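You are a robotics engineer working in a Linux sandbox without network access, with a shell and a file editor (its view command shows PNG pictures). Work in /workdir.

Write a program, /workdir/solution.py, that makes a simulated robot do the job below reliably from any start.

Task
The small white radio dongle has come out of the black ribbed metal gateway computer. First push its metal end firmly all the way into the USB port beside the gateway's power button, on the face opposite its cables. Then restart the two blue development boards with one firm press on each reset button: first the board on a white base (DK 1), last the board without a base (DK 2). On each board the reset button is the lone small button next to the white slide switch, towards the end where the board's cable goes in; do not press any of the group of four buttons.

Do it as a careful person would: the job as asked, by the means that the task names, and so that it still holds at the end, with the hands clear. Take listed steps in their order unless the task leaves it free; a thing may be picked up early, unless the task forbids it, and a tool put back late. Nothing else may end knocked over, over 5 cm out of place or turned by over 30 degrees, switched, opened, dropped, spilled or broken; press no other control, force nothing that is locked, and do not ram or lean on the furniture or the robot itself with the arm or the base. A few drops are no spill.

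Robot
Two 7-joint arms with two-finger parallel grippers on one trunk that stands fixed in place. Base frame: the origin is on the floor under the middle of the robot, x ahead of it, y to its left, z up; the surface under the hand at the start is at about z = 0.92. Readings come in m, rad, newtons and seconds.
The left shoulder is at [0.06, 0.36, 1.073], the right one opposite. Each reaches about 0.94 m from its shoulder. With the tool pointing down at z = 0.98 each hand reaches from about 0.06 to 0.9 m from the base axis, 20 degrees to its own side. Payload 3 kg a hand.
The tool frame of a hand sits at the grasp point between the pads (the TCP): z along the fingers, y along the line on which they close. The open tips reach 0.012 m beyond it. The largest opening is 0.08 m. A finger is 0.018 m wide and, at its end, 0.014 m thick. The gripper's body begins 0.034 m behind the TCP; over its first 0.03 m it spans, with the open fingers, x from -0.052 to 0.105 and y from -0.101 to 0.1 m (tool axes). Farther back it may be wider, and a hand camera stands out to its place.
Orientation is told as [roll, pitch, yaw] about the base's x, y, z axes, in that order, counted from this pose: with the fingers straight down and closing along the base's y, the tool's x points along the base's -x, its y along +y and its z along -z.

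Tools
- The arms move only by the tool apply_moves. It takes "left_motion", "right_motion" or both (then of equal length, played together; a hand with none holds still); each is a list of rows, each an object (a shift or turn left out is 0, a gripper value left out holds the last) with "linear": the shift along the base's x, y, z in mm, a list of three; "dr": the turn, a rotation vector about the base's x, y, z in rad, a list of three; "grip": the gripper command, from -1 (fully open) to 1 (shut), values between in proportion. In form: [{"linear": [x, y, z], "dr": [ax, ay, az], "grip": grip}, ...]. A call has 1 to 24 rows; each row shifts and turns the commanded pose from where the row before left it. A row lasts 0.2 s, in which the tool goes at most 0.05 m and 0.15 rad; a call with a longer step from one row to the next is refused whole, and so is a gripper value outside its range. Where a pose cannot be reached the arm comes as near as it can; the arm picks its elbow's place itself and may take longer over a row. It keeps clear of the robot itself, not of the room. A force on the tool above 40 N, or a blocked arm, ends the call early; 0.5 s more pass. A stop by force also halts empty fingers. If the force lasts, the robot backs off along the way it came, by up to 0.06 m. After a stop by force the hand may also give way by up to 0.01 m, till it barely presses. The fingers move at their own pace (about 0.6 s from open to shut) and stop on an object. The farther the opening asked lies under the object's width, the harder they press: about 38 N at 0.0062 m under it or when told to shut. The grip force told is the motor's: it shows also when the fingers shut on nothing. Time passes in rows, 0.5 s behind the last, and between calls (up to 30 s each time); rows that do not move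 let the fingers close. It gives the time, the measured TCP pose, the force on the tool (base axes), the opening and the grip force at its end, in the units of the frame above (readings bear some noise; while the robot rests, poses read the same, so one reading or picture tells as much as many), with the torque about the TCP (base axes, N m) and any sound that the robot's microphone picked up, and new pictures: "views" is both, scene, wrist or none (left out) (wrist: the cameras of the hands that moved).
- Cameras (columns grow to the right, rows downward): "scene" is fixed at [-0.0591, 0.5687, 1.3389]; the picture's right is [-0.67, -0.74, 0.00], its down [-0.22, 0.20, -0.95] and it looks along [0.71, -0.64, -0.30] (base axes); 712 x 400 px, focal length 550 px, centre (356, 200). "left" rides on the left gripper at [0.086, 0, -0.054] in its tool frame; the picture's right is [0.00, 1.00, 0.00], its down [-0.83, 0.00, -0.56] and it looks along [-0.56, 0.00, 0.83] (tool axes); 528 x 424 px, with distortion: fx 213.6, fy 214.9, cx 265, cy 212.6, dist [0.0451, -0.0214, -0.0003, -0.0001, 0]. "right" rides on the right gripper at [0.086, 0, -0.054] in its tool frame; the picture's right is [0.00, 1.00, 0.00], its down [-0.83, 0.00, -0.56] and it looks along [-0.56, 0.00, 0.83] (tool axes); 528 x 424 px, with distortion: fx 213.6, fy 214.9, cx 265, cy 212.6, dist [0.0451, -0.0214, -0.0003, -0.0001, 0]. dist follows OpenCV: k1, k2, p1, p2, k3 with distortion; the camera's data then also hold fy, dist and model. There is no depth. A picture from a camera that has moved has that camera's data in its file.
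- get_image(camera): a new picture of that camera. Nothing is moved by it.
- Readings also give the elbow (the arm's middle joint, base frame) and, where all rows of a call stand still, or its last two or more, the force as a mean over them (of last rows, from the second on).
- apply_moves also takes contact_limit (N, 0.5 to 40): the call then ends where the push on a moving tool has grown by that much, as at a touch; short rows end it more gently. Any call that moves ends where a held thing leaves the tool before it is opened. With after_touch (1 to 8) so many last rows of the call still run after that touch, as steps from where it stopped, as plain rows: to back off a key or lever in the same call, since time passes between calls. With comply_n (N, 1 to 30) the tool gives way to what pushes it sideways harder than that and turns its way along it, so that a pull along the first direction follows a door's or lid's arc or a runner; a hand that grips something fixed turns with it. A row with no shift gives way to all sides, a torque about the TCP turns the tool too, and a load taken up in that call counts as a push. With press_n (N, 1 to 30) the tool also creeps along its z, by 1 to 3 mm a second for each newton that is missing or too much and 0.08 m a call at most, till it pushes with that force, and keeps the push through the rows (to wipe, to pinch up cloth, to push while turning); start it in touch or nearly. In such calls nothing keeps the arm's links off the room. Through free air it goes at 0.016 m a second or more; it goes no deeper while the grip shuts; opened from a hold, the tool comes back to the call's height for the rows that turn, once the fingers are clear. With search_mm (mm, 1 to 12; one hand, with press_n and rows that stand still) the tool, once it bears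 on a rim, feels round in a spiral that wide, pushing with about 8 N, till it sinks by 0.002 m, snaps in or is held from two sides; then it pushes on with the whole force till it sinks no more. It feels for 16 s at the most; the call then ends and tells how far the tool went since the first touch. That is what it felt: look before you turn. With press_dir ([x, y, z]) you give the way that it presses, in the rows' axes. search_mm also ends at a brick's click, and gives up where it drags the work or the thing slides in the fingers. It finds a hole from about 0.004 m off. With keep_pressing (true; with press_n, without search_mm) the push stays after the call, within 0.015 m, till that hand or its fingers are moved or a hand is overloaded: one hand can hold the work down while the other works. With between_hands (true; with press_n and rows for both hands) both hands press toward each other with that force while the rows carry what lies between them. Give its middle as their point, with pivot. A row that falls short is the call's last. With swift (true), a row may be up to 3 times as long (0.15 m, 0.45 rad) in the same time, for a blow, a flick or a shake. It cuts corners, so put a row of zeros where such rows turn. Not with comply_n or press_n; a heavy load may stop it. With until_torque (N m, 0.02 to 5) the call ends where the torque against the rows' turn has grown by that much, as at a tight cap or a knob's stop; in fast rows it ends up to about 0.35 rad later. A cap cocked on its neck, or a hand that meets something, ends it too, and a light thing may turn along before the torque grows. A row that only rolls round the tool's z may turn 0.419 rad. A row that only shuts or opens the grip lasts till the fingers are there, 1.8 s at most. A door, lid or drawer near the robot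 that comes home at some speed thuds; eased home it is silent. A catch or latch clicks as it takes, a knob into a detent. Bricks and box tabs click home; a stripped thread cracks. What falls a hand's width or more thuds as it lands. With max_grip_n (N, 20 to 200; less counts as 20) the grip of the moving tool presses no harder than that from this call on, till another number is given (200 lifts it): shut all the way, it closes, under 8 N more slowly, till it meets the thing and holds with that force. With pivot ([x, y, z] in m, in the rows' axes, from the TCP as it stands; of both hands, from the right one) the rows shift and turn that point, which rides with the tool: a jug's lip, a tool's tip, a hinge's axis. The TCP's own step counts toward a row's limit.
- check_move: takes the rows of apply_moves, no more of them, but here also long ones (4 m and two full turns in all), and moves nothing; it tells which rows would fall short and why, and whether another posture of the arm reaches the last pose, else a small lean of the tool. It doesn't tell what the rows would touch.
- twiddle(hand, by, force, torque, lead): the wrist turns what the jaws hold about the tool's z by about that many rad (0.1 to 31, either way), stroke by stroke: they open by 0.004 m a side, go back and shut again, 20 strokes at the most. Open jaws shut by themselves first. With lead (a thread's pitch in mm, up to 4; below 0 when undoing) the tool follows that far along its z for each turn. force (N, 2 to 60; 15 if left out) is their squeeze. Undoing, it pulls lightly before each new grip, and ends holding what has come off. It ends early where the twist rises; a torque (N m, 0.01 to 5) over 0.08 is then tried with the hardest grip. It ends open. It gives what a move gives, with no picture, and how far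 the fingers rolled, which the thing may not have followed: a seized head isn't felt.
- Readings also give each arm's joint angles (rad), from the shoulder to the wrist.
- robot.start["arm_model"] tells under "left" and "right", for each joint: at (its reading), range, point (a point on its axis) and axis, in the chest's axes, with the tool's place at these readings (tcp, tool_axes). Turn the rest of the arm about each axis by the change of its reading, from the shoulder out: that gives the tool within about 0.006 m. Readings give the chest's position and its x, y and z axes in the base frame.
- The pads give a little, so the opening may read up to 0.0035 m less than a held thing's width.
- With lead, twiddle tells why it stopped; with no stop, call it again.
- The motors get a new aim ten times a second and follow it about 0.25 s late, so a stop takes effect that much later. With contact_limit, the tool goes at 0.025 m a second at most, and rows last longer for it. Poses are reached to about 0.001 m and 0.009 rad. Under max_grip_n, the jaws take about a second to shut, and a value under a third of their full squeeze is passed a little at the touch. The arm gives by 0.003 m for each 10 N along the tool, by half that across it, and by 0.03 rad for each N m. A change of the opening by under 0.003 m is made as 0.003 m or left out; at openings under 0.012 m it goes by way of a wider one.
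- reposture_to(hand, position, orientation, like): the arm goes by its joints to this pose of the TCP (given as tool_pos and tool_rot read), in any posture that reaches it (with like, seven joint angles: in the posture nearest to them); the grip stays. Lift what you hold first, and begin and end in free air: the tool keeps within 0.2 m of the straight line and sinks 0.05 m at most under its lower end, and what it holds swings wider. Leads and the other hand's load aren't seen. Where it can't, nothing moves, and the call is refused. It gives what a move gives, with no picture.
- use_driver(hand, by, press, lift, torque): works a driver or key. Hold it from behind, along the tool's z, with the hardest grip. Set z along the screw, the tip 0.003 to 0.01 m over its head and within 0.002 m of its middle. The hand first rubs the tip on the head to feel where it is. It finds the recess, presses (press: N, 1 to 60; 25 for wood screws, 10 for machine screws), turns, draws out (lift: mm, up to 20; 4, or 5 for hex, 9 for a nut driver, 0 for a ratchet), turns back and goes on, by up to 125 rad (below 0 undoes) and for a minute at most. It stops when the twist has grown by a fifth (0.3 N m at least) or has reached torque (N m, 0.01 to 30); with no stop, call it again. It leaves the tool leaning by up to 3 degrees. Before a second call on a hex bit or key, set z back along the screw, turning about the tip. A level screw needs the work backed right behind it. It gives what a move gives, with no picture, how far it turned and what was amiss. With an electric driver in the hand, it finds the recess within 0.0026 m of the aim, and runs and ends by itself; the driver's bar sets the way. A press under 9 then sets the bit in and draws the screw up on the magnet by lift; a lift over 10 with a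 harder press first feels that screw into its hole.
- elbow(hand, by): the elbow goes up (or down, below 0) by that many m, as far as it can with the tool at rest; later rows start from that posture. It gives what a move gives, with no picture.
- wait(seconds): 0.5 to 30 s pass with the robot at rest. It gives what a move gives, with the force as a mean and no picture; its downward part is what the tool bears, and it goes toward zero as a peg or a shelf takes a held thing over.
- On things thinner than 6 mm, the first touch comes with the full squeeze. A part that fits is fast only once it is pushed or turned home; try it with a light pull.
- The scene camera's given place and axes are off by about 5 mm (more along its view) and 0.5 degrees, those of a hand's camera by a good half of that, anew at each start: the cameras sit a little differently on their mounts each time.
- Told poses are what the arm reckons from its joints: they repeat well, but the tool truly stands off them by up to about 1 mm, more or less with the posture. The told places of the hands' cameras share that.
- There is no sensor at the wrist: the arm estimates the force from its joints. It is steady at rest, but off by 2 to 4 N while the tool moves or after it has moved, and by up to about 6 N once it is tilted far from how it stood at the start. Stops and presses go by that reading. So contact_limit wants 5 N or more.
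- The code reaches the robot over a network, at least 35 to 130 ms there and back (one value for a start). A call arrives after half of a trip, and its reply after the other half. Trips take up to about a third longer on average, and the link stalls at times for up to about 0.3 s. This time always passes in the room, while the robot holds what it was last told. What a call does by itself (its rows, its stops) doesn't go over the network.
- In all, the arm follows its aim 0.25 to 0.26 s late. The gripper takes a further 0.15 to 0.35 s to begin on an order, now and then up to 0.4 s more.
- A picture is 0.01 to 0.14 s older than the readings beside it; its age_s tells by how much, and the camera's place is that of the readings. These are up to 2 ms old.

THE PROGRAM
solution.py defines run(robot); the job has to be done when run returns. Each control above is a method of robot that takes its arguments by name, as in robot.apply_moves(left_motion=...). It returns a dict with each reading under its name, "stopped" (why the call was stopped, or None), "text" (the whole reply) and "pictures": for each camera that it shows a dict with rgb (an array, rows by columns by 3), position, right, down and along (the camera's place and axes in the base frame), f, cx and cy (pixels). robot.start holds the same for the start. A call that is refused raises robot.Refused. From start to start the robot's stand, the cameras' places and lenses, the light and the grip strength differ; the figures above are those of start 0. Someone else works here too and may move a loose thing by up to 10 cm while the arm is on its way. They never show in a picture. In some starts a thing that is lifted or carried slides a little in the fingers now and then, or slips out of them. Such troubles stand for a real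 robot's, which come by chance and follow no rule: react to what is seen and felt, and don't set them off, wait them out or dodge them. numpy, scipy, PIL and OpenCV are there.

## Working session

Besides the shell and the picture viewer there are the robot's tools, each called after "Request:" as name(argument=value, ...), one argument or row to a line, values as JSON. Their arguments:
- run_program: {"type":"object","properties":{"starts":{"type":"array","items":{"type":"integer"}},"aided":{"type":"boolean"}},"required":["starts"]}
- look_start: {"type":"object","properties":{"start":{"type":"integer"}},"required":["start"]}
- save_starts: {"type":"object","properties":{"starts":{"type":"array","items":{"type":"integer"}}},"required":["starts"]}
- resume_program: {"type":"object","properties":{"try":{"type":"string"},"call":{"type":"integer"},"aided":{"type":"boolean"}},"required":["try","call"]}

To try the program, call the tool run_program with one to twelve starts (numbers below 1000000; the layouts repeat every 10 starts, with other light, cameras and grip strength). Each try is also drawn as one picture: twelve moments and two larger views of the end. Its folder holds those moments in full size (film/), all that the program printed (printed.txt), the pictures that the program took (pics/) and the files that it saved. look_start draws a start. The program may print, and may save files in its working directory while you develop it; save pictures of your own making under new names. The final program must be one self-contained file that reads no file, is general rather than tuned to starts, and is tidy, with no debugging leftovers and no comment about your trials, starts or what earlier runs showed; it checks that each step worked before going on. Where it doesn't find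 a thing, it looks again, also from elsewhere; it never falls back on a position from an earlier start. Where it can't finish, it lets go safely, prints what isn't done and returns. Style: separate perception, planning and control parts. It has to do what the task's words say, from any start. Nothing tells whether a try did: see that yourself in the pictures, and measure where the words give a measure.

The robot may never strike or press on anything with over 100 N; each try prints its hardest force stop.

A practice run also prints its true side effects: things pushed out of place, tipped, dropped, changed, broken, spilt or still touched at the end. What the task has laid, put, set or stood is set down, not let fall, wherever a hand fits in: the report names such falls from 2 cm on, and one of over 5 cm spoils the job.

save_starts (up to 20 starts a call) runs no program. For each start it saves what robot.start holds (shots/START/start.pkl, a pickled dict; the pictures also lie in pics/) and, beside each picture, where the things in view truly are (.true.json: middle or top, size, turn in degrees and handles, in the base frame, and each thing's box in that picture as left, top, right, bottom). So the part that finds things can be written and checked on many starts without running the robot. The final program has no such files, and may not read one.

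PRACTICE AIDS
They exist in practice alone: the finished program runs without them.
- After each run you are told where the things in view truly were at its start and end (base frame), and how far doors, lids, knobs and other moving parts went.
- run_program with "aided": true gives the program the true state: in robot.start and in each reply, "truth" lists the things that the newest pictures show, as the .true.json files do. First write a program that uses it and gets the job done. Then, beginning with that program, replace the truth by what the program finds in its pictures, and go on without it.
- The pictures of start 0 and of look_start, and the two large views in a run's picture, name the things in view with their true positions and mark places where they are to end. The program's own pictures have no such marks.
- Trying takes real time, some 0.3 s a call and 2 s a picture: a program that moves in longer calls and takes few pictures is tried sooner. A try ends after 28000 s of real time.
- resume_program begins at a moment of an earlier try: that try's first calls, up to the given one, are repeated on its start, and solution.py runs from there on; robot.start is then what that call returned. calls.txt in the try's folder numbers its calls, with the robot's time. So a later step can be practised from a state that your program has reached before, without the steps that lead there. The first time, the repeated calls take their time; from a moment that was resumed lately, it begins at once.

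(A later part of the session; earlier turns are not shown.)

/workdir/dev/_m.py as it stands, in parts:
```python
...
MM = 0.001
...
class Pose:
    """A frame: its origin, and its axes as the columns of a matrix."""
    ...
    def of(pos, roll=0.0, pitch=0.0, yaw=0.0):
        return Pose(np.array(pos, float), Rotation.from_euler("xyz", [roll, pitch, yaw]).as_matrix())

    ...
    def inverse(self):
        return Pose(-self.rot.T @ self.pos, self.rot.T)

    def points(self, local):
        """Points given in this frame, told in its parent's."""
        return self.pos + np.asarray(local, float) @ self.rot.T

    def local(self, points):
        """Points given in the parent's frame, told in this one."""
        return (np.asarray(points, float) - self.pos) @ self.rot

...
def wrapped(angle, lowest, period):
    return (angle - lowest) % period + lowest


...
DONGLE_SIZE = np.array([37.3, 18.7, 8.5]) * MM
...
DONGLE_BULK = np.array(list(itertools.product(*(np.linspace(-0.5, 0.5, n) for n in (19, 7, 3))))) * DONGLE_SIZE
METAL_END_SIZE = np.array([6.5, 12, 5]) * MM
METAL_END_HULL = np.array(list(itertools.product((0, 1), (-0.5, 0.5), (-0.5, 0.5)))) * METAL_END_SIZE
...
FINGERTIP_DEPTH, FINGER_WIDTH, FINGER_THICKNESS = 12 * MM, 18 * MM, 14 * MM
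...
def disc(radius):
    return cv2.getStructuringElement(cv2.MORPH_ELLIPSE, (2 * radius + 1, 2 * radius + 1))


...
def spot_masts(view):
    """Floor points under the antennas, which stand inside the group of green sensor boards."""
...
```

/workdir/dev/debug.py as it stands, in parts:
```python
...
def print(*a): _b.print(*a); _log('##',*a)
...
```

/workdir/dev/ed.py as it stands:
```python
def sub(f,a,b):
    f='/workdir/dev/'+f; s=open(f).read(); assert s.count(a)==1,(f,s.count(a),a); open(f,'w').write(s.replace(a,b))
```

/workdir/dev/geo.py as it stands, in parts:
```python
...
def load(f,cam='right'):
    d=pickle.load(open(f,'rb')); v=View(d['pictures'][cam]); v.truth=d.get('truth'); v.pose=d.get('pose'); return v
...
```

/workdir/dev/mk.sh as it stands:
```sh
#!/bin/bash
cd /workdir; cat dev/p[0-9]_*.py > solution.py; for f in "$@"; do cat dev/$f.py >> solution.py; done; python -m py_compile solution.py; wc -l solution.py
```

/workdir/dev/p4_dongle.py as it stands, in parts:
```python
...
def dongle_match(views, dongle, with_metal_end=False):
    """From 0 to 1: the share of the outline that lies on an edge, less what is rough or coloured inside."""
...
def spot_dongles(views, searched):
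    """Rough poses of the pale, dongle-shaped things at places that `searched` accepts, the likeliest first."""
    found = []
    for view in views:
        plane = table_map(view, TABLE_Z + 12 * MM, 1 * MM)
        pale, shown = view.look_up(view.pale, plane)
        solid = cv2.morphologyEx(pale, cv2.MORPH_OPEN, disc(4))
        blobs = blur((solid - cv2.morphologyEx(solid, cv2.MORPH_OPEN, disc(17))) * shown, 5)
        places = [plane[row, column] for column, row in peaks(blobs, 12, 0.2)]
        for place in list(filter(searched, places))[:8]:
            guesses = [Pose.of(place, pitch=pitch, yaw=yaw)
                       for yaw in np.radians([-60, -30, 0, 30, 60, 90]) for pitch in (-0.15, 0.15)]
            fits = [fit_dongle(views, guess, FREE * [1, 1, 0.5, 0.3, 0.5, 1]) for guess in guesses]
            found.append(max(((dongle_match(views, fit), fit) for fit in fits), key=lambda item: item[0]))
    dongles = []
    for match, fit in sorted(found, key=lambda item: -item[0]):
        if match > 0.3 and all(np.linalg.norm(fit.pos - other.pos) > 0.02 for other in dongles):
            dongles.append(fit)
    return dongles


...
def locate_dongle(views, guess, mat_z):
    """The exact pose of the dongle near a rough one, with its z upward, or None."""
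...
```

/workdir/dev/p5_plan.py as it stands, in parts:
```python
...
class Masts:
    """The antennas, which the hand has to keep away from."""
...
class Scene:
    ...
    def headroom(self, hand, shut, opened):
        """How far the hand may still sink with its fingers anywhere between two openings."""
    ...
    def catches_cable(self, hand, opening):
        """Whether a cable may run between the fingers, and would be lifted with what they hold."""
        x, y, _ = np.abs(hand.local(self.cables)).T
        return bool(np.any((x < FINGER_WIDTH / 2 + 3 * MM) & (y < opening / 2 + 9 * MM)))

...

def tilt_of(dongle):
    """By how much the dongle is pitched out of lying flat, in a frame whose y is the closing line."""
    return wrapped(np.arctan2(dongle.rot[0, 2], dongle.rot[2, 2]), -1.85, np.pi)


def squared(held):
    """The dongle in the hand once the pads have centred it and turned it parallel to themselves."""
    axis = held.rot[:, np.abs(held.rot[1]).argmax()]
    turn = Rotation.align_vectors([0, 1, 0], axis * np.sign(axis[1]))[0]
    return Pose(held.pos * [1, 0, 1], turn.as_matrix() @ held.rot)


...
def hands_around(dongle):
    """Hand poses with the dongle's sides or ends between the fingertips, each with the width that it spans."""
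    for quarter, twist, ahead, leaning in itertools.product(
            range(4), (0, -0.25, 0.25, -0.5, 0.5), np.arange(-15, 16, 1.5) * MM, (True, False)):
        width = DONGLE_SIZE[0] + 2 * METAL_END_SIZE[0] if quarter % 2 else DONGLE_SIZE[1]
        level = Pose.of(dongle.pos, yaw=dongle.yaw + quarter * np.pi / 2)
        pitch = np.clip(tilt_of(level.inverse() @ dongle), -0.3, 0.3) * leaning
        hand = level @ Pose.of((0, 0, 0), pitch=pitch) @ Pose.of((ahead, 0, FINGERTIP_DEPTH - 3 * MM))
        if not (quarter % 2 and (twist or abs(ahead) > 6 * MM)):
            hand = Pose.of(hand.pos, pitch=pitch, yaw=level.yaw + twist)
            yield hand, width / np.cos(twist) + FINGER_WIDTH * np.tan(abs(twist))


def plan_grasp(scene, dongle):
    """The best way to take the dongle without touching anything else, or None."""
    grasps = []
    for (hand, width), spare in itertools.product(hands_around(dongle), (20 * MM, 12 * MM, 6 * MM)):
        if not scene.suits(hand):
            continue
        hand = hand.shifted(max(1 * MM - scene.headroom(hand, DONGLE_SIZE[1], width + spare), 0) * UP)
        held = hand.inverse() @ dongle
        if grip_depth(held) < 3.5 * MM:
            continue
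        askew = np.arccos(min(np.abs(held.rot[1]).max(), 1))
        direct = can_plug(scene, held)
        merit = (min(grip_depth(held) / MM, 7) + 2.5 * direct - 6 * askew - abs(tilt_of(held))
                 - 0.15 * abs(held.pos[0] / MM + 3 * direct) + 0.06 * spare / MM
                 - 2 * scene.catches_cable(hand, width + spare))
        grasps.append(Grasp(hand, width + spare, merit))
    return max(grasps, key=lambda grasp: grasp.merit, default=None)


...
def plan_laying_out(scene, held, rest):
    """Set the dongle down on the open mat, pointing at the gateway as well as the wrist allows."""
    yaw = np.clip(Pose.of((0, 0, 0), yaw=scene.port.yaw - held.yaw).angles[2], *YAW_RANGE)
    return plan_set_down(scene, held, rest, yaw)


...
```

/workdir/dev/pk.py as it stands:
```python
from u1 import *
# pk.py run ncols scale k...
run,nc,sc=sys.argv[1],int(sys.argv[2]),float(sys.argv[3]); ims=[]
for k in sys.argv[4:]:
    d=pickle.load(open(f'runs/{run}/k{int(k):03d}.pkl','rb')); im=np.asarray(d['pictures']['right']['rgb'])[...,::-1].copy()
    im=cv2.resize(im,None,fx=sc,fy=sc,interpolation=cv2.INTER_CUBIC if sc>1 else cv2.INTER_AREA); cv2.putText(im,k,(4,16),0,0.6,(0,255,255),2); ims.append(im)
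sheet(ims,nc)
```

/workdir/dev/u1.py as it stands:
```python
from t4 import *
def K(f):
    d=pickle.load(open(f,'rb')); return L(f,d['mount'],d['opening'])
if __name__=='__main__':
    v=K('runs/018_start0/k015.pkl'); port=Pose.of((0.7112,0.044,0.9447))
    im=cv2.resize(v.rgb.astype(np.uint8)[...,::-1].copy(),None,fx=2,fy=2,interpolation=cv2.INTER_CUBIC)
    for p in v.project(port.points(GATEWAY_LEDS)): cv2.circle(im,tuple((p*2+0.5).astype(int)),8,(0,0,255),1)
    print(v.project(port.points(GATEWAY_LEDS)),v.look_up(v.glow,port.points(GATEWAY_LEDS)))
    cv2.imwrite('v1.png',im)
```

View /workdir/v1.png

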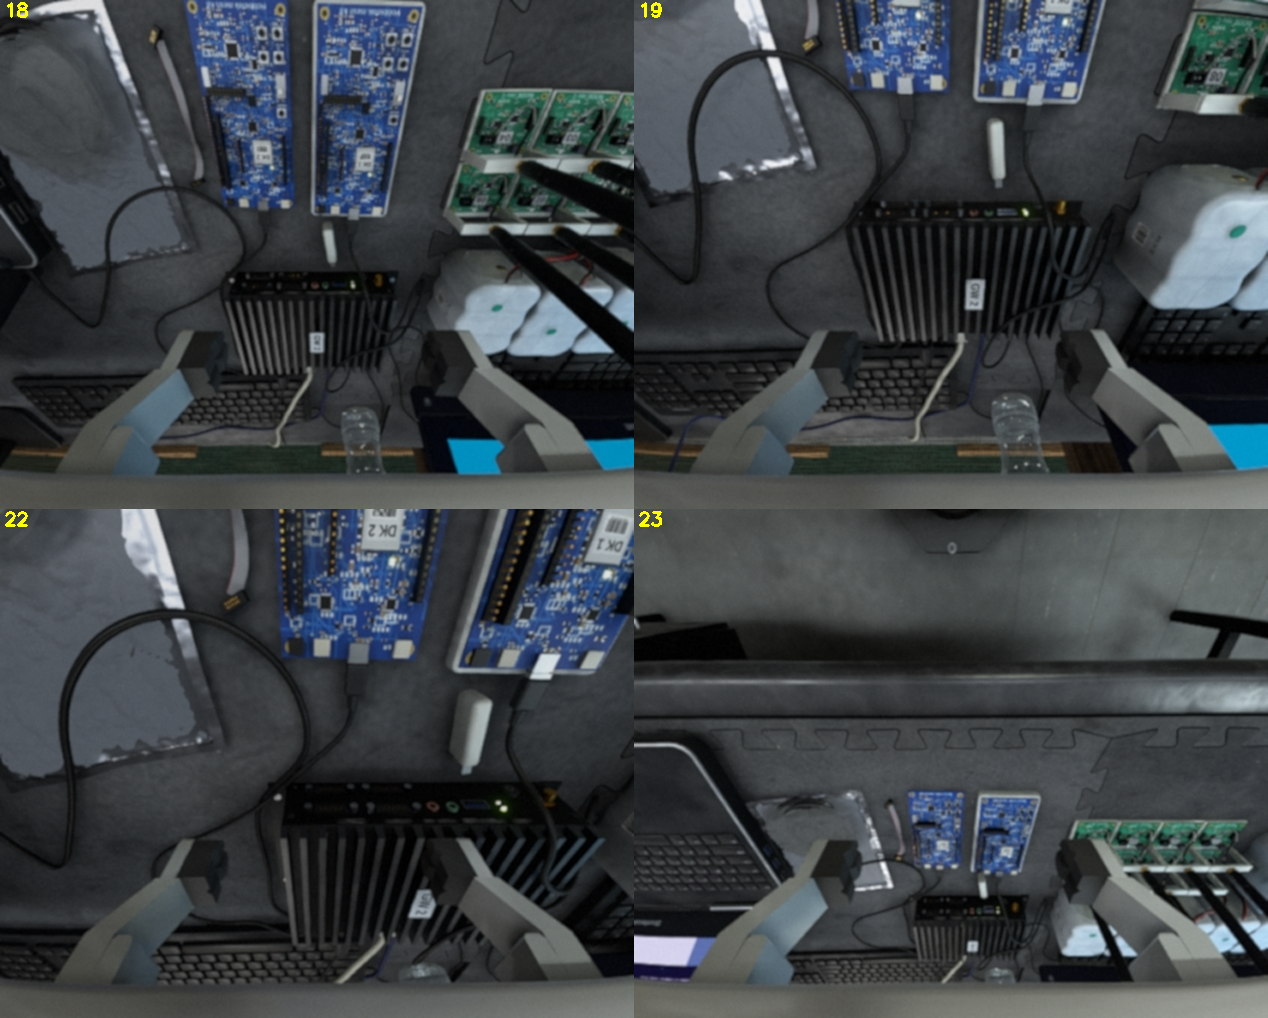

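```bash
cd /workdir/dev; python - <<'E'
from ed import sub
sub('p4_dongle.py','solid = cv2.morphologyEx(pale, cv2.MORPH_OPEN, disc(4))','solid = cv2.morphologyEx(pale, cv2.MORPH_OPEN, disc(3))')
sub('p4_dongle.py','''            guesses = [Pose.of(place, pitch=pitch, yaw=yaw)
                       for yaw in np.radians([-60, -30, 0, 30, 60, 90]) for pitch in (-0.15, 0.15)]
''','''            guesses = [Pose.of(place, roll, pitch, yaw) for yaw in np.radians([-60, -30, 0, 30, 60, 90])
                       for roll, pitch in ((0, -0.15), (0, 0.15), (np.pi / 2, 0))]
''')
sub('p5_plan.py','''    return wrapped(np.arctan2(dongle.rot[0, 2], dongle.rot[2, 2]), -1.85, np.pi)
''','''    upward = dongle.rot[:, 1 if is_gripped_flatwise(dongle) else 2]
    return wrapped(np.arctan2(upward[0], upward[2]), -1.85, np.pi)
''')
sub('p5_plan.py','''def tilt_of(dongle):
''','''def is_gripped_flatwise(held):
    """Whether the pads face the dongle's flat sides, a hold from which it can't be laid flat."""
    return abs(held.rot[1, 2]) > 0.8


def tilt_of(dongle):
''')
sub('p5_plan.py','''                 - 2 * scene.catches_cable(hand, width + spare))''','''                 - 2 * scene.catches_cable(hand, width + spare) - 4 * is_gripped_flatwise(held))''')
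sub('p5_plan.py','''        width = DONGLE_SIZE[0] + 2 * METAL_END_SIZE[0] if quarter % 2 else DONGLE_SIZE[1]
        level''','''        if quarter % 2 and (twist or abs(ahead) > 6 * MM):
            continue
        level''')
sub('p5_plan.py','''        hand = level @ Pose.of((0, 0, 0), pitch=pitch) @ Pose.of((ahead, 0, FINGERTIP_DEPTH - 3 * MM))
        if not (quarter % 2 and (twist or abs(ahead) > 6 * MM)):
            hand = Pose.of(hand.pos, pitch=pitch, yaw=level.yaw + twist)
            yield hand, width / np.cos(twist) + FINGER_WIDTH * np.tan(abs(twist))
''','''        place = (level @ Pose.of((0, 0, 0), pitch=pitch)).points([ahead, 0, FINGERTIP_DEPTH - 3 * MM])
        hand = Pose.of(place, pitch=pitch, yaw=level.yaw + twist)
        x, y, _ = np.abs(hand.local(dongle.points(np.vstack([DONGLE_BULK, METAL_END_HULL])))).T
        yield hand, 2 * y[x < FINGER_WIDTH / 2 + 2 * MM].max()
''')
sub('p5_plan.py','scene.headroom(hand, DONGLE_SIZE[1], width + spare)','scene.headroom(hand, min(width, DONGLE_SIZE[1]), width + spare)')
E
cd ..; dev/mk.sh; cat > dev/u9.py <<'E'
from u1 import *
R='runs/025_start30/'
v=K(R+'k000.pkl'); masts=Masts(spot_masts(v))
scene=Scene([Pose.of((0.572,0.052,0.931),yaw=-0.03),Pose.of((0.568,-0.030,0.9243),yaw=-0.03)],Pose.of((0.7113,0.0438,0.9445)),masts)
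def s(p): return None if p is None else ((p.pos*1e3).round(1),np.degrees(p.angles).round())
t=time.time()
for a in (18,23):
    vs=[K(R+'k%03d.pkl'%k) for k in (a,a+1)]
    g=spot_dongles(vs,scene.may_hold_dongle); print([(s(x),round(dongle_match(vs,x),2)) for x in g],time.time()-t)
vs=[K(R+'k%03d.pkl'%k) for k in (20,21,22)]
d=locate_dongle(vs,Pose.of((0.671,0.034,0.929),roll=1.57,yaw=0.15),0.92); print(s(d))
g=plan_grasp(scene,d); print(s(g.hand),g.opening,g.merit,scene.catches_cable(g.hand,g.opening))
held=squared(g.hand.inverse()@d); h=plan_laying_out(scene,held,np.array([0.445,0.01,0.93])); print(s(h),s(h@held))
d=h@held; g=plan_grasp(scene,d); print(s(g.hand),g.opening,g.merit)
held=squared(g.hand.inverse()@d); h=plan_laying_out(scene,held,np.array([0.445,0.01,0.93])); print(s(h),s(h@held))
E
cd dev; python u9.py
```

```text
1381 solution.py
[((array([670.4,  33.1, 931.6]), array([92., -1.,  9.])), 0.49), ((array([ 596.1, -110.4,  928.8]), array([ 79., -16.,  14.])), 0.32)] 2.4363393783569336
[((array([354.8, 225. , 920.7]), array([-0.,  4., 90.])), 0.57), ((array([347.9, 148.9, 948.9]), array([ 1.,  1., 91.])), 0.53), ((array([394.3, 175.6, 940.5]), array([ 87., -20.,  99.])), 0.41), ((array([ 598.9, -120. ,  923.8]), array([ 67.,   2., -37.])), 0.33)] 4.868422031402588
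(array([671.2,  33.3, 930.3]), array([-89.,  -0., 189.]))
(array([678.7,  34.5, 939.2]), array([0., 0., 9.])) 0.014871326813293484 2.1153071202698843 False
(array([437.5,  10. , 938.4]), array([  0.,   0., 180.])) (array([445. ,  10. , 929.4]), array([-90.,  -0.,   0.]))
(array([445. ,   7.3, 937.9]), array([  0., -17.,  90.])) 0.0703 6.929203673205104
(array([445. ,  15.8, 935. ]), array([ 0., 40., 90.])) (array([445. ,  10. , 928.1]), array([-147.,    0.,   -0.]))
```

Request:
run_program(
  starts=[40,41,42,43],
)

```text
start 40: the program ran to its end; ended at 115 s after 90 calls; force stops 0; side effects: none; picture: runs/026_start40/film.png
truly, at the start (base frame, m): radio dongle middle [0.431, 0.05, 0.924], turned -90.0 degrees; gateway front port middle [0.712, 0.044, 0.944], turned -90.0 degrees; antenna middle [0.593, 0.321, 1.052], turned -90.0 degrees; antistatic bag middle [0.607, -0.172, 0.929], turned -90.0 degrees; antenna middle [0.593, 0.27, 1.052], turned -90.0 degrees; ribbon cable connector middle [0.518, -0.084, 0.923], turned -35.0 degrees; antenna middle [0.592, 0.218, 1.053], turned -90.0 degrees; laptop escape key middle [0.636, -0.255, 0.948], slid to -0.0 (shut 0.0, open 0.002); ribbon cable middle [0.566, -0.078, 0.922]; antenna middle [0.644, 0.321, 1.053], turned -90.0 degrees; pack 02 battery plug middle [0.572, 0.428, 1.032], turned -179.0 degrees; ribbon cable connector middle [0.614, -0.082, 0.923], turned -65.0 degrees; antenna middle [0.643, 0.269, 1.052], turned -90.0 degrees; antenna middle [0.592, 0.167, 1.052], turned -90.0 degrees; development board middle [0.568, -0.03, 0.926], turned -91.0 degrees; antenna middle [0.643, 0.218, 1.052], turned -90.0 degrees
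truly, at the end (base frame, m): radio dongle middle [0.692, 0.044, 0.944], turned -90.0 degrees; pack 02 battery plug middle [0.572, 0.428, 1.032], turned -179.0 degrees; ribbon cable connector middle [0.518, -0.084, 0.923], turned -35.0 degrees; antenna middle [0.592, 0.167, 1.052], turned -90.0 degrees; development board middle [0.568, -0.029, 0.926], turned -92.0 degrees; ribbon cable middle [0.566, -0.078, 0.922]; battery lead middle [0.564, 0.418, 0.997]; pack 01 battery plug middle [0.554, 0.5, 0.99], turned -174.0 degrees; antenna middle [0.593, 0.321, 1.052], turned -90.0 degrees; development board middle [0.574, 0.057, 0.929], turned -87.0 degrees; ribbon cable connector middle [0.614, -0.082, 0.923], turned -65.0 degrees; antistatic bag middle [0.607, -0.172, 0.929], turned -90.0 degrees; antenna middle [0.642, 0.166, 1.053], turned -90.0 degrees; antenna middle [0.593, 0.27, 1.052], turned -90.0 degrees; battery lead middle [0.554, 0.472, 0.956]; antenna middle [0.592, 0.218, 1.053], turned -90.0 degrees
truly, parts that move: laptop escape key slides from 0 (shut) to 2 (open) mm: -0 at the start, -0 to -0 on the way, -0 at the end; laptop space key slides from 0 (shut) to 2 (open) mm: -0 at the start, -0 to -0 on the way, -0 at the end; laptop refresh key slides from 0 (shut) to 2 (open) mm: -0 at the start, -0 to -0 on the way, -0 at the end; left board reset button slides from 0 (shut) to 1 (open) mm: -0 at the start, -0 to 0.8 on the way, -0 at the end; right board reset button slides from 0 (shut) to 1 (open) mm: -0 at the start, -0 to 0.8 on the way, -0 at the end; right board switch slides from 0 (shut) to 5 (open) mm: 5 at the start, 5 to 5 on the way, 5 at the end; right board third button slides from 0 (shut) to 1 (open) mm: -0 at the start, -0 to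 -0 on the way, -0 at the end; right board fourth button slides from 0 (shut) to 1 (open) mm: -0 at the start, -0 to -0 on the way, -0 at the end
Done: park the left hand.
Done: plug the dongle into the gateway.
Done: restart DK 1.
Done: restart DK 2.

start 41: the program ran to its end; ended at 122 s after 89 calls; force stops 0; side effects: none; picture: runs/026_start41/film.png
truly, at the start (base frame, m): radio dongle middle [0.331, -0.05, 0.924], turned -90.0 degrees; antenna middle [0.544, 0.221, 1.053], turned -90.0 degrees; antenna middle [0.543, 0.169, 1.052], turned -90.0 degrees; antenna middle [0.493, 0.221, 1.052], turned -90.0 degrees; antenna middle [0.543, 0.118, 1.052], turned -90.0 degrees; antenna middle [0.493, 0.17, 1.052], turned -90.0 degrees; battery pack middle [0.63, 0.212, 0.949], turned -90.0 degrees; battery lead middle [0.571, 0.241, 0.96]; battery pack middle [0.629, 0.276, 0.949], turned -90.0 degrees; antenna middle [0.492, 0.118, 1.053], turned -90.0 degrees; antenna middle [0.542, 0.066, 1.053], turned -90.0 degrees; battery lead middle [0.579, 0.16, 0.958]; battery pack middle [0.634, 0.149, 0.949], turned -90.0 degrees; desktop computer middle [0.925, 0.317, 1.122], turned -93.0 degrees; battery lead middle [0.574, 0.296, 0.948]; battery pack middle [0.63, 0.34, 0.949], turned -90.0 degrees
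truly, at the end (base frame, m): radio dongle middle [0.592, -0.056, 0.944], turned -90.0 degrees; antenna middle [0.492, 0.067, 1.052], turned -90.0 degrees; antenna middle [0.542, 0.066, 1.053], turned -90.0 degrees; antenna middle [0.492, 0.118, 1.053], turned -90.0 degrees; antenna middle [0.543, 0.118, 1.052], turned -90.0 degrees; antenna middle [0.493, 0.17, 1.052], turned -90.0 degrees; development board middle [0.474, -0.043, 0.929], turned -87.0 degrees; antenna middle [0.543, 0.169, 1.052], turned -90.0 degrees; development board middle [0.468, -0.129, 0.926], turned -92.0 degrees; sensor node middle [0.472, 0.066, 0.94], turned -90.0 degrees; board plug middle [0.556, -0.035, 0.932], turned 93.0 degrees; sensor node middle [0.523, 0.066, 0.94], turned -90.0 degrees; ribbon cable connector middle [0.418, -0.184, 0.923], turned -35.0 degrees; ribbon cable middle [0.466, -0.178, 0.922]; board plug middle [0.549, -0.128, 0.925], turned 88.0 degrees; battery lead middle [0.464, 0.318, 0.997]
truly, parts that move: laptop lid turns from 0 (shut) to 135 (open) degrees: 113.5 at the start, 113.5 to 113.5 on the way, 113.5 at the end; laptop escape key slides from 0 (shut) to 2 (open) mm: -0 at the start, -0 to -0 on the way, -0 at the end; laptop refresh key slides from 0 (shut) to 2 (open) mm: -0 at the start, -0 to -0 on the way, -0 at the end; laptop space key slides from 0 (shut) to 2 (open) mm: -0 at the start, -0 to -0 on the way, -0 at the end; left board reset button slides from 0 (shut) to 1 (open) mm: -0 at the start, -0 to 0.8 on the way, -0 at the end; right board reset button slides from 0 (shut) to 1 (open) mm: -0 at the start, -0 to 0.8 on the way, -0 at the end; right board switch slides from 0 (shut) to 5 (open) mm: 5 at the start, 5 to 5 on the way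, 5 at the end; right board third button slides from 0 (shut) to 1 (open) mm: -0 at the start, -0 to -0 on the way, -0 at the end
Done: park the left hand.
Done: plug the dongle into the gateway.
Done: restart DK 1.
Done: restart DK 2.

start 42: the program ran to its end; ended at 124 s after 96 calls; force stops 0; side effects: none; picture: runs/026_start42/film.png
truly, at the start (base frame, m): radio dongle middle [0.381, -0.05, 0.924], turned -90.0 degrees; antenna middle [0.593, 0.169, 1.052], turned -90.0 degrees; antenna middle [0.594, 0.221, 1.053], turned -90.0 degrees; antenna middle [0.593, 0.118, 1.052], turned -90.0 degrees; antenna middle [0.543, 0.17, 1.052], turned -90.0 degrees; antenna middle [0.543, 0.221, 1.052], turned -90.0 degrees; antenna middle [0.542, 0.118, 1.053], turned -90.0 degrees; antenna middle [0.592, 0.066, 1.053], turned -90.0 degrees; antenna middle [0.542, 0.067, 1.052], turned -90.0 degrees; pack 02 battery plug middle [0.522, 0.328, 1.032], turned -179.0 degrees; battery lead middle [0.629, 0.16, 0.958]; battery lead middle [0.621, 0.241, 0.96]; battery lead middle [0.623, 0.113, 0.964]; battery pack middle [0.68, 0.212, 0.949], turned -90.0 degrees; battery pack middle [0.684, 0.149, 0.949], turned -90.0 degrees; battery lead middle [0.514, 0.318, 0.997]
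truly, at the end (base frame, m): radio dongle middle [0.642, -0.056, 0.944], turned -90.0 degrees; antenna middle [0.542, 0.067, 1.052], turned -90.0 degrees; antenna middle [0.542, 0.118, 1.053], turned -90.0 degrees; antenna middle [0.592, 0.066, 1.053], turned -90.0 degrees; antenna middle [0.593, 0.118, 1.052], turned -90.0 degrees; antenna middle [0.543, 0.17, 1.052], turned -90.0 degrees; development board middle [0.523, -0.043, 0.929], turned -87.0 degrees; pack 02 battery plug middle [0.522, 0.328, 1.032], turned -179.0 degrees; pack 01 battery plug middle [0.504, 0.4, 0.99], turned -174.0 degrees; development board middle [0.518, -0.129, 0.926], turned -92.0 degrees; sensor node middle [0.522, 0.066, 0.94], turned -90.0 degrees; ribbon cable connector middle [0.468, -0.184, 0.923], turned -35.0 degrees; antenna middle [0.593, 0.169, 1.052], turned -90.0 degrees; board plug middle [0.605, -0.035, 0.932], turned 93.0 degrees; ribbon cable middle [0.516, -0.178, 0.922]; battery lead middle [0.514, 0.318, 0.997]
truly, parts that move: laptop escape key slides from 0 (shut) to 2 (open) mm: -0 at the start, -0 to -0 on the way, -0 at the end; laptop space key slides from 0 (shut) to 2 (open) mm: -0 at the start, -0 to -0 on the way, -0 at the end; left board reset button slides from 0 (shut) to 1 (open) mm: -0 at the start, -0 to 0.8 on the way, -0 at the end; right board reset button slides from 0 (shut) to 1 (open) mm: -0 at the start, -0 to 0.8 on the way, -0 at the end; right board switch slides from 0 (shut) to 5 (open) mm: 5 at the start, 5 to 5 on the way, 5 at the end; right board third button slides from 0 (shut) to 1 (open) mm: -0 at the start, -0 to -0 on the way, -0 at the end; right board fourth button slides from 0 (shut) to 1 (open) mm: -0 at the start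, -0 to -0 on the way, -0 at the end; right board send button slides from 0 (shut) to 1 (open) mm: -0 at the start, -0 to -0 on the way, -0 at the end
Done: park the left hand.
Done: plug the dongle into the gateway.
Done: restart DK 1.
Done: restart DK 2.

start 43: the program ran to its end; ended at 110 s after 87 calls; force stops 0; side effects: none; picture: runs/026_start43/film.png
truly, at the start (base frame, m): radio dongle middle [0.381, 0.0, 0.924], turned -90.0 degrees; antenna middle [0.543, 0.22, 1.052], turned -90.0 degrees; antenna middle [0.543, 0.271, 1.052], turned -90.0 degrees; antenna middle [0.542, 0.168, 1.053], turned -90.0 degrees; antenna middle [0.594, 0.271, 1.053], turned -90.0 degrees; antenna middle [0.593, 0.219, 1.052], turned -90.0 degrees; antenna middle [0.593, 0.168, 1.052], turned -90.0 degrees; pack 02 battery plug middle [0.522, 0.378, 1.032], turned -179.0 degrees; antenna middle [0.542, 0.117, 1.052], turned -90.0 degrees; battery lead middle [0.514, 0.368, 0.997]; antenna middle [0.592, 0.116, 1.053], turned -90.0 degrees; sensor node middle [0.524, 0.271, 0.94], turned -90.0 degrees; sensor node middle [0.523, 0.219, 0.94], turned -90.0 degrees; battery lead middle [0.621, 0.291, 0.96]; sensor node middle [0.523, 0.168, 0.94], turned -90.0 degrees; battery pack middle [0.564, 0.358, 0.949], turned -90.0 degrees
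truly, at the end (base frame, m): radio dongle middle [0.642, -0.006, 0.944], turned -90.0 degrees; antenna middle [0.542, 0.117, 1.052], turned -90.0 degrees; pack 02 battery plug middle [0.522, 0.378, 1.032], turned -179.0 degrees; antenna middle [0.592, 0.116, 1.053], turned -90.0 degrees; antenna middle [0.542, 0.168, 1.053], turned -90.0 degrees; ribbon cable connector middle [0.468, -0.134, 0.923], turned -35.0 degrees; development board middle [0.524, 0.007, 0.929], turned -87.0 degrees; development board middle [0.518, -0.08, 0.926], turned -92.0 degrees; pack 01 battery plug middle [0.504, 0.45, 0.99], turned -174.0 degrees; ribbon cable middle [0.516, -0.128, 0.922]; battery lead middle [0.514, 0.368, 0.997]; antenna middle [0.593, 0.168, 1.052], turned -90.0 degrees; ribbon cable connector middle [0.564, -0.132, 0.923], turned -65.0 degrees; antenna middle [0.543, 0.271, 1.052], turned -90.0 degrees; board plug middle [0.599, -0.078, 0.925], turned 88.0 degrees; board plug middle [0.606, 0.015, 0.932], turned 93.0 degrees
truly, parts that move: laptop escape key slides from 0 (shut) to 2 (open) mm: -0 at the start, -0 to -0 on the way, -0 at the end; laptop refresh key slides from 0 (shut) to 2 (open) mm: -0 at the start, -0 to -0 on the way, -0 at the end; left board reset button slides from 0 (shut) to 1 (open) mm: -0 at the start, -0 to 0.8 on the way, -0 at the end; right board reset button slides from 0 (shut) to 1 (open) mm: -0 at the start, -0 to 0.8 on the way, -0 at the end; right board switch slides from 0 (shut) to 5 (open) mm: 5 at the start, 5 to 5 on the way, 5 at the end; right board third button slides from 0 (shut) to 1 (open) mm: -0 at the start, -0 to -0 on the way, -0 at the end; right board fourth button slides from 0 (shut) to 1 (open)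 mm: -0 at the start, -0 to -0 on the way, -0 at the end; right board send button slides from 0 (shut) to 1 (open) mm: -0 at the start, -0 to -0 on the way, -0 at the end
Done: park the left hand.
Done: plug the dongle into the gateway.
Done: restart DK 1.
Done: restart DK 2.
```

```bash
cd /workdir; cp solution.py dev/good_v1.txt; cat > dev/v1.py <<'E'
import pickle,glob,sys
last=None
for f in sorted(glob.glob('/workdir/runs/%s/k*.pkl'%sys.argv[1])):
    d=pickle.load(open(f,'rb')); T=d.get('truth') or []; T=T['things'] if isinstance(T,dict) else T
    b=sorted([(t['centre'],t['yaw']) for t in T if t['name']=='development board'],key=lambda x:-x[0][1])
    if len(b)==2 and b!=last: print(f[-8:-4],d['time_s'],b); last=b
E
python dev/v1.py 025_start19; grep -n -B9 "fingers met" runs/025_start19/log.txt | cut -c1-150 | head -70
```

```text
123-119.6 [577.6 -92.3 957.2] [0. 0. 0.] F[ 1.  -1.5  0.3] w80.0 g0  
124-121.3 [577.7 -92.4 957.3] [ 0.  0. -1.] F[ 1.1 -1.   0. ] w38.4 g0  
125-  pic k029 ([0.574, -0.091, 0.924], 0.0, 90)
126-  > follow_dongle <[575.  -91.6 924.4] [-0.1  0.1 -0.4]>
127-122.4 [579.9 -93.  944.6] [ 0. -0. -1.] F[ 2.7 -3.5  9.3] w37.8 g0  
128-123.3 [579.1 -92.2 942.5] [ 0. -0. -0.] F[ 4.7 -4.4 10.3] w37.8 g0  
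129-124.3 [578.6 -91.7 942.2] [ 0.  0. -0.] F[ 6.8 -4.3 12.3] w37.8 g0  
130-125.7 [580.2 -92.2 943.4] [ 1. -0. -0.] F[ 2.  -2.   3.5] w38.2 g0  the force on the tool changed by  
131-127.2 [580.5 -92.3 942.5] [ 0. -0. -0.] F[ 1.  -2.   3.2] w38.2 g0  the force on the tool changed by  
132:## Setback: the fingers met something beside the dongle.
--
186->> pick_up
187-  > plan_grasp <[558.6 -85.7 941. ] [  0.    0.  -43.8]> open 56 merit 4.6
188-182.3 [556.7 -85.3 965.1] [ -0.  -0. -44.] F[ 0.5 -1.  -0.5] w80.0 g0  
189-183.5 [556.7 -85.3 965.1] [ -0.  -0. -44.] F[ 0.5 -0.9 -0.6] w56.1 g0  
190-  pic k043 ([0.557, -0.084, 0.929], 46.0, 90)
191-  > follow_dongle <[558.4 -85.1 928.4] [30.6  0.1 46.9]>
192-184.6 [556.4 -85.2 948. ] [ -0.  -0. -44.] F[ 0.2 -0.7  0.5] w56.1 g0  
193-185.6 [558.6 -85.9 949. ] [  0.   0. -44.] F[ 0.5 -1.3  1. ] w56.1 g0  
194-187.2 [559.5 -85.9 942.2] [  0.   0. -44.] F[ 0.9 -1.5  2.9] w56.1 g0  
195:## Setback: the fingers met something beside the dongle.
--
282-277.3 [580.4 -75.3 958.2] [0. 0. 9.] F[ 0.6  0.1 -0.8] w79.6 g0  
283-278.6 [580.4 -75.3 958.1] [0. 0. 9.] F[ 0.6  0.2 -0.7] w30.9 g0  
284-  pic k063 ([0.576, -0.074, 0.924], 9.0, 90)
285-  > follow_dongle <[577.1 -74.5 924.4] [-0.   0.1  8.9]>
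286-279.7 [581.2 -75.8 942.4] [0. 0. 9.] F[ 2.2 -2.1  4. ] w30.7 g0  
287-280.7 [581.3 -74.6 941.3] [0. 0. 9.] F[ 1.9 -2.7  2.4] w30.7 g0  
288-281.7 [580.5 -74.1 941.2] [0. 0. 9.] F[ 0.8 -2.3  3.5] w30.7 g0  
289-283.3 [581.  -73.9 939.8] [0. 0. 9.] F[-1.1 -2.3  4.2] w30.9 g0  the force on the tool changed by  
290-284.9 [581.1 -73.6 939.6] [ 0. -0.  9.] F[ 0.4 -1.7  4.6] w30.9 g0  the force on the tool changed by  
291:## Setback: the fingers met something beside the dongle.
--
379-373.4 [575.7 -88.5 958. ] [-0.  1. -1.] F[ 0.5 -0.4  0.4] w79.6 g0  
380-374.9 [575.7 -88.5 957.9] [-0.  1. -1.] F[ 0.6 -0.4  0.5] w39.3 g0  
381-  pic k083 ([0.57, -0.087, 0.924], 179.0, 90)
382-  > follow_dongle <[570.3 -87.5 924.4] [-0.   0.1 -1. ]>
383-376.0 [576.7 -88.8 942.3] [ 0.  0. -1.] F[ 1.2 -1.7  3. ] w38.9 g0  
384-376.9 [576.8 -88.8 941.8] [ 0.  0. -1.] F[ 2.2 -2.1  3.7] w38.9 g0  
385-377.9 [575.5 -87.2 940.9] [-0.  0. -1.] F[ 1.3 -0.9  4.3] w39.1 g0  
386-379.6 [575.9 -87.  939.4] [ 1. -0. -1.] F[ 0.5 -0.8  4.6] w39.1 g0  the force on the tool changed by  
387-381.3 [576.  -86.8 939.7] [-0. -0. -1.] F[ 1.7 -0.9  3.8] w39.3 g0  the force on the tool changed by  
388:## Setback: the fingers met something beside the dongle.
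--
585->> pick_up
586-  > plan_grasp <[573.7 -93.6 933. ] [ 0.  -0.   0.6]> open 31 merit 10.0
587-579.9 [572.1 -94.4 957.4] [0. 0. 0.] F[0.5 0.7 0.6] w79.6 g0  
588-581.2 [572.1 -94.5 957.5] [0. 0. 0.] F[0.6 0.8 0.6] w30.4 g0  
589-  pic k131 ([0.571, -0.093, 0.924], 180.0, 90)
590-  > follow_dongle <[572.8 -93.5 924. ] [-0.  -0.   0.7]>
591-582.4 [573.9 -94.9 943.6] [-0. -0.  0.] F[ 1.8 -0.6  7.4] w30.4 g0  
592-583.3 [573.4 -93.5 940.9] [-0. -0.  0.] F[ 1.  -2.5  5.1] w30.4 g0  
593-584.6 [573.6 -93.5 941.5] [-0. -0.  0.] F[ 0.1 -0.8  2.7] w30.4 g0  the force on the tool changed by  
594:## Setback: the fingers met something beside the dongle.Traceback (most recent call last):
  File "/workdir/dev/v1.py", line 6, in <module>
    if len(b)==2 and b!=last: print(f[-8:-4],d['time_s'],b); last=b
                                             ~^^^^^^^^^^
KeyError: 'time_s'
```

```bash
cd /workdir; sed -i "s/d\['time_s'\],//" dev/v1.py; python dev/v1.py 025_start19 | head -30; grep -n "DROP\|Setback" runs/025_start19/log.txt | head -30; grep -n "pic k0[4-9]0\|pic k1[0-9]0" runs/025_start19/log.txt | cut -c1-30
```

```text
k000 [([0.472, -0.048, 0.929], -91.0), ([0.468, -0.13, 0.926], -91.0)]
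k018 [([0.472, -0.047, 0.929], -91.0), ([0.468, -0.13, 0.926], -91.0)]
k024 [([0.491, -0.04, 0.929], -115.0), ([0.468, -0.13, 0.926], -92.0)]
k030 [([0.482, -0.037, 0.929], -106.0), ([0.468, -0.13, 0.926], -92.0)]
k036 [([0.48, -0.037, 0.929], -103.0), ([0.468, -0.13, 0.926], -92.0)]
k044 [([0.486, -0.041, 0.929], -96.0), ([0.468, -0.13, 0.926], -92.0)]
k050 [([0.48, -0.035, 0.929], -104.0), ([0.468, -0.13, 0.926], -92.0)]
k064 [([0.476, -0.034, 0.929], -103.0), ([0.468, -0.13, 0.926], -92.0)]
k070 [([0.479, -0.033, 0.929], -109.0), ([0.468, -0.13, 0.926], -92.0)]
k084 [([0.475, -0.032, 0.929], -106.0), ([0.468, -0.13, 0.926], -92.0)]
k090 [([0.474, -0.034, 0.929], -103.0), ([0.468, -0.13, 0.926], -92.0)]
k103 [([0.474, -0.035, 0.929], -105.0), ([0.468, -0.13, 0.926], -92.0)]
k104 [([0.417, -0.032, 0.943], -105.0), ([0.468, -0.13, 0.926], -92.0)]
k105 [([0.461, -0.041, 0.939], -104.0), ([0.468, -0.13, 0.926], -92.0)]
k106 [([0.462, -0.042, 0.93], -104.0), ([0.468, -0.13, 0.926], -92.0)]
k126 [([0.479, -0.049, 0.932], -111.0), ([0.468, -0.13, 0.926], -92.0)]
k132 [([0.476, -0.044, 0.931], -113.0), ([0.468, -0.13, 0.926], -92.0)]
k138 [([0.475, -0.046, 0.931], -114.0), ([0.468, -0.13, 0.926], -92.0)]
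70:## DROP 0 27
98:## Setback: regrasp.
132:## Setback: the fingers met something beside the dongle.
169:## DROP 1 43
195:## Setback: the fingers met something beside the dongle.
220:## Setback: regrasp.
263:## DROP 2 16
291:## Setback: the fingers met something beside the dongle.
317:## Setback: regrasp.
360:## DROP 3 26
388:## Setback: the fingers met something beside the dongle.
415:## Setback: regrasp.
456:## DROP 4 28
493:## DROP 5 32
512:## Setback: the fingers have no room around the dongle.
563:## Setback: regrasp.
594:## Setback: the fingers met something beside the dongle.
620:## Setback: regrasp.
662:## DROP 6 25
180:  pic k040 ([0.557, -0.084
231:  pic k050 ([0.345, -0.085
274:  pic k060 ([0.576, -0.074
328:  pic k070 ([0.346, -0.088
371:  pic k080 ([0.57, -0.087,
425:  pic k090 ([0.346, -0.088
467:  pic k100 ([0.564, -0.069
508:  pic k110 ([0.558, -0.07,
541:  pic k120 ([0.558, -0.07,
583:  pic k130 ([0.571, -0.093
636:  pic k140 ([0.345, -0.088
```

```bash
cd /workdir; sed -n 70,100p runs/025_start19/log.txt | cut -c1-130; sed -n 470,492p runs/025_start19/log.txt | cut -c1-130; cd dev; python pk.py 025_start19 3 0.9 22 23 24 102 103 104
```

```text
## DROP 0 27
 67.2 [569.1 -62.1 954.3] [ 0.  0. -8.] F[-0.7 -0.2  0.2] w30.0 g0  
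 68.4 [569.  -62.3 994.1] [ 0.  0. -8.] F[-0.5  0.   0.1] w30.0 g0  
>> find_dongle
 69.8 [569.  -62.3 994. ] [ 0.  0. -8.] F[-0.6  0.   0.1] w80.0 g0  
 71.2 [ 519.2  -81.5 1090. ] [-0.  0.  0.] F[ 0.5 -1.5  0.5] w80.0 g0  
  pic k018 ([0.562, -0.061, 0.924], 0.0, 90)
 72.7 [ 609.4 -102.1 1069. ] [0. 0. 0.] F[ 1.  -1.1 -0.4] w80.0 g0  
  pic k019 ([0.562, -0.061, 0.924], 0.0, 90)
  > spot_dongles [<[563.5 -61.4 921.6] [ 2.7 -1.7  0.1]> <[ 559.7 -142.9  925.3] [-1.7  1.   9. ]>]
 77.4 [574.3 -61.  999.2] [ 0.  1. 75.] F[ 0.1 -1.5 -0.5] w80.0 g0  
  pic k020 ([0.562, -0.061, 0.924], 0.0, 90)
 81.5 [584.  -82.3 999.4] [  0.   0. -28.] F[-0.2 -0.4 -1.1] w80.0 g0  
  pic k021 ([0.562, -0.061, 0.924], 0.0, 90)
 83.4 [598.7 -62.4 999.1] [0. 0. 0.] F[-0.7 -1.  -0.1] w80.0 g0  
  pic k022 ([0.562, -0.061, 0.924], 0.0, 90)
  > locate_dongle <[562.8 -61.7 924.4] [-0.   0.1  0.2]>
>> pick_up
  > plan_grasp <[576.3 -61.6 933.4] [0.  0.1 0.2]> open 39 merit 4.2
 85.4 [576.7 -62.1 957.4] [-0.  0.  0.] F[ 1.  -0.9 -0.3] w80.0 g0  
 86.8 [576.7 -62.1 957.5] [-0.  0.  0.] F[ 1.  -0.7  0. ] w38.4 g0  
  pic k023 ([0.562, -0.061, 0.924], 0.0, 90)
  > follow_dongle <[562.9 -61.5 924.4] [-0.   0.2  0.3]>
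 87.9 [577.  -62.1 941.7] [0. 0. 0.] F[ 0.9 -0.6  2.4] w38.4 g0  
 88.9 [575.8 -61.5 940.9] [-0. -0.  0.] F[ 1.8 -1.8  2. ] w38.4 g0  
 89.9 [576.6 -62.1 941.3] [0. 0. 0.] F[-0.7 -1.1  2.2] w38.4 g0  
 91.5 [577.2 -61.2 935.8] [0. 0. 0.] F[-1.6 -1.7  6.5] w38.4 g0  
 92.7 [576.7 -59.5 935.9] [0. 0. 1.] F[-0.2  1.8  6.7] w18.1 g33  
## Setback: regrasp.
>> set_down
  > plan_set_down <[589.6 -87.7 935.8] [-0.   0.2  0.1]>
467.6 [598.1 -71.9 999.1] [-0.  0. -0.] F[ 0.  -0.4  0.1] w79.8 g0  
  pic k102 ([0.564, -0.069, 0.924], 172.0, 90)
  > locate_dongle <[564.  -70.2 924.4] [-0.   0.  -8.4]>
>> pick_up
  > plan_grasp <[568.4 -70.8 933.4] [  0.    0.  -22.7]> open 44 merit 7.0
470.2 [567.5 -71.7 957. ] [ -0.   0. -23.] F[-0.3 -0.8  1.2] w79.8 g0  
471.4 [567.8 -72.3 957.4] [ -0.   0. -23.] F[0.3 0.6 0.8] w44.1 g0  
  pic k103 ([0.564, -0.069, 0.924], 172.0, 90)
  > follow_dongle <[564.3 -70.4 924.4] [-0.   0.  -8.4]>
472.5 [568.1 -71.9 940.5] [ -0.   0. -23.] F[-0.5 -0.6  0.7] w44.1 g0  
473.4 [568.4 -70.8 941.6] [ -0.   0. -23.] F[-0.5 -1.7  0.5] w44.1 g0  
475.0 [569.1 -70.5 934.9] [  0.  -0. -23.] F[-1.8 -1.4  4.4] w43.7 g0  
476.9 [569.2 -69.9 935.3] [  0.  -0. -23.] F[0.6 1.2 4.1] w17.8 g33  
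478.9 [514.3 -57.3 963.9] [0. 0. 0.] F[ 0.8 -0.6 -0.3] w17.8 g33  
  pic k104 ([0.505, -0.057, 0.953], 179.0, 90)
  > port_is_in_place True
481.0 [571.4 -69.2 958.2] [ 0. -0.  0.] F[-0.6 -0.3 -0.3] w17.8 g33  
  pic k105 ([0.562, -0.069, 0.947], 179.0, 90)
  > locate_in_hand <[ -3.8  -1.4 -14.5] [ 0.2 -3.8  0.1]>
  > blend_holds <[ -4.4  -1.4 -12.5] [ 0.  -1.8  0. ]>
482.2 [571.3 -69.2 962. ] [ 0. -0.  0.] F[ 0.  -1.  -0.9] w17.8 g33  
484.1 [565.5 -62.  962.6] [ 1.  1. 32.] F[-0.2 -1.1 -0.7] w17.8 g33  
485.1 [565.5 -62.  962.6] [ 1.  1. 32.] F[-0.2 -1.1 -0.6] w17.8 g33  
```

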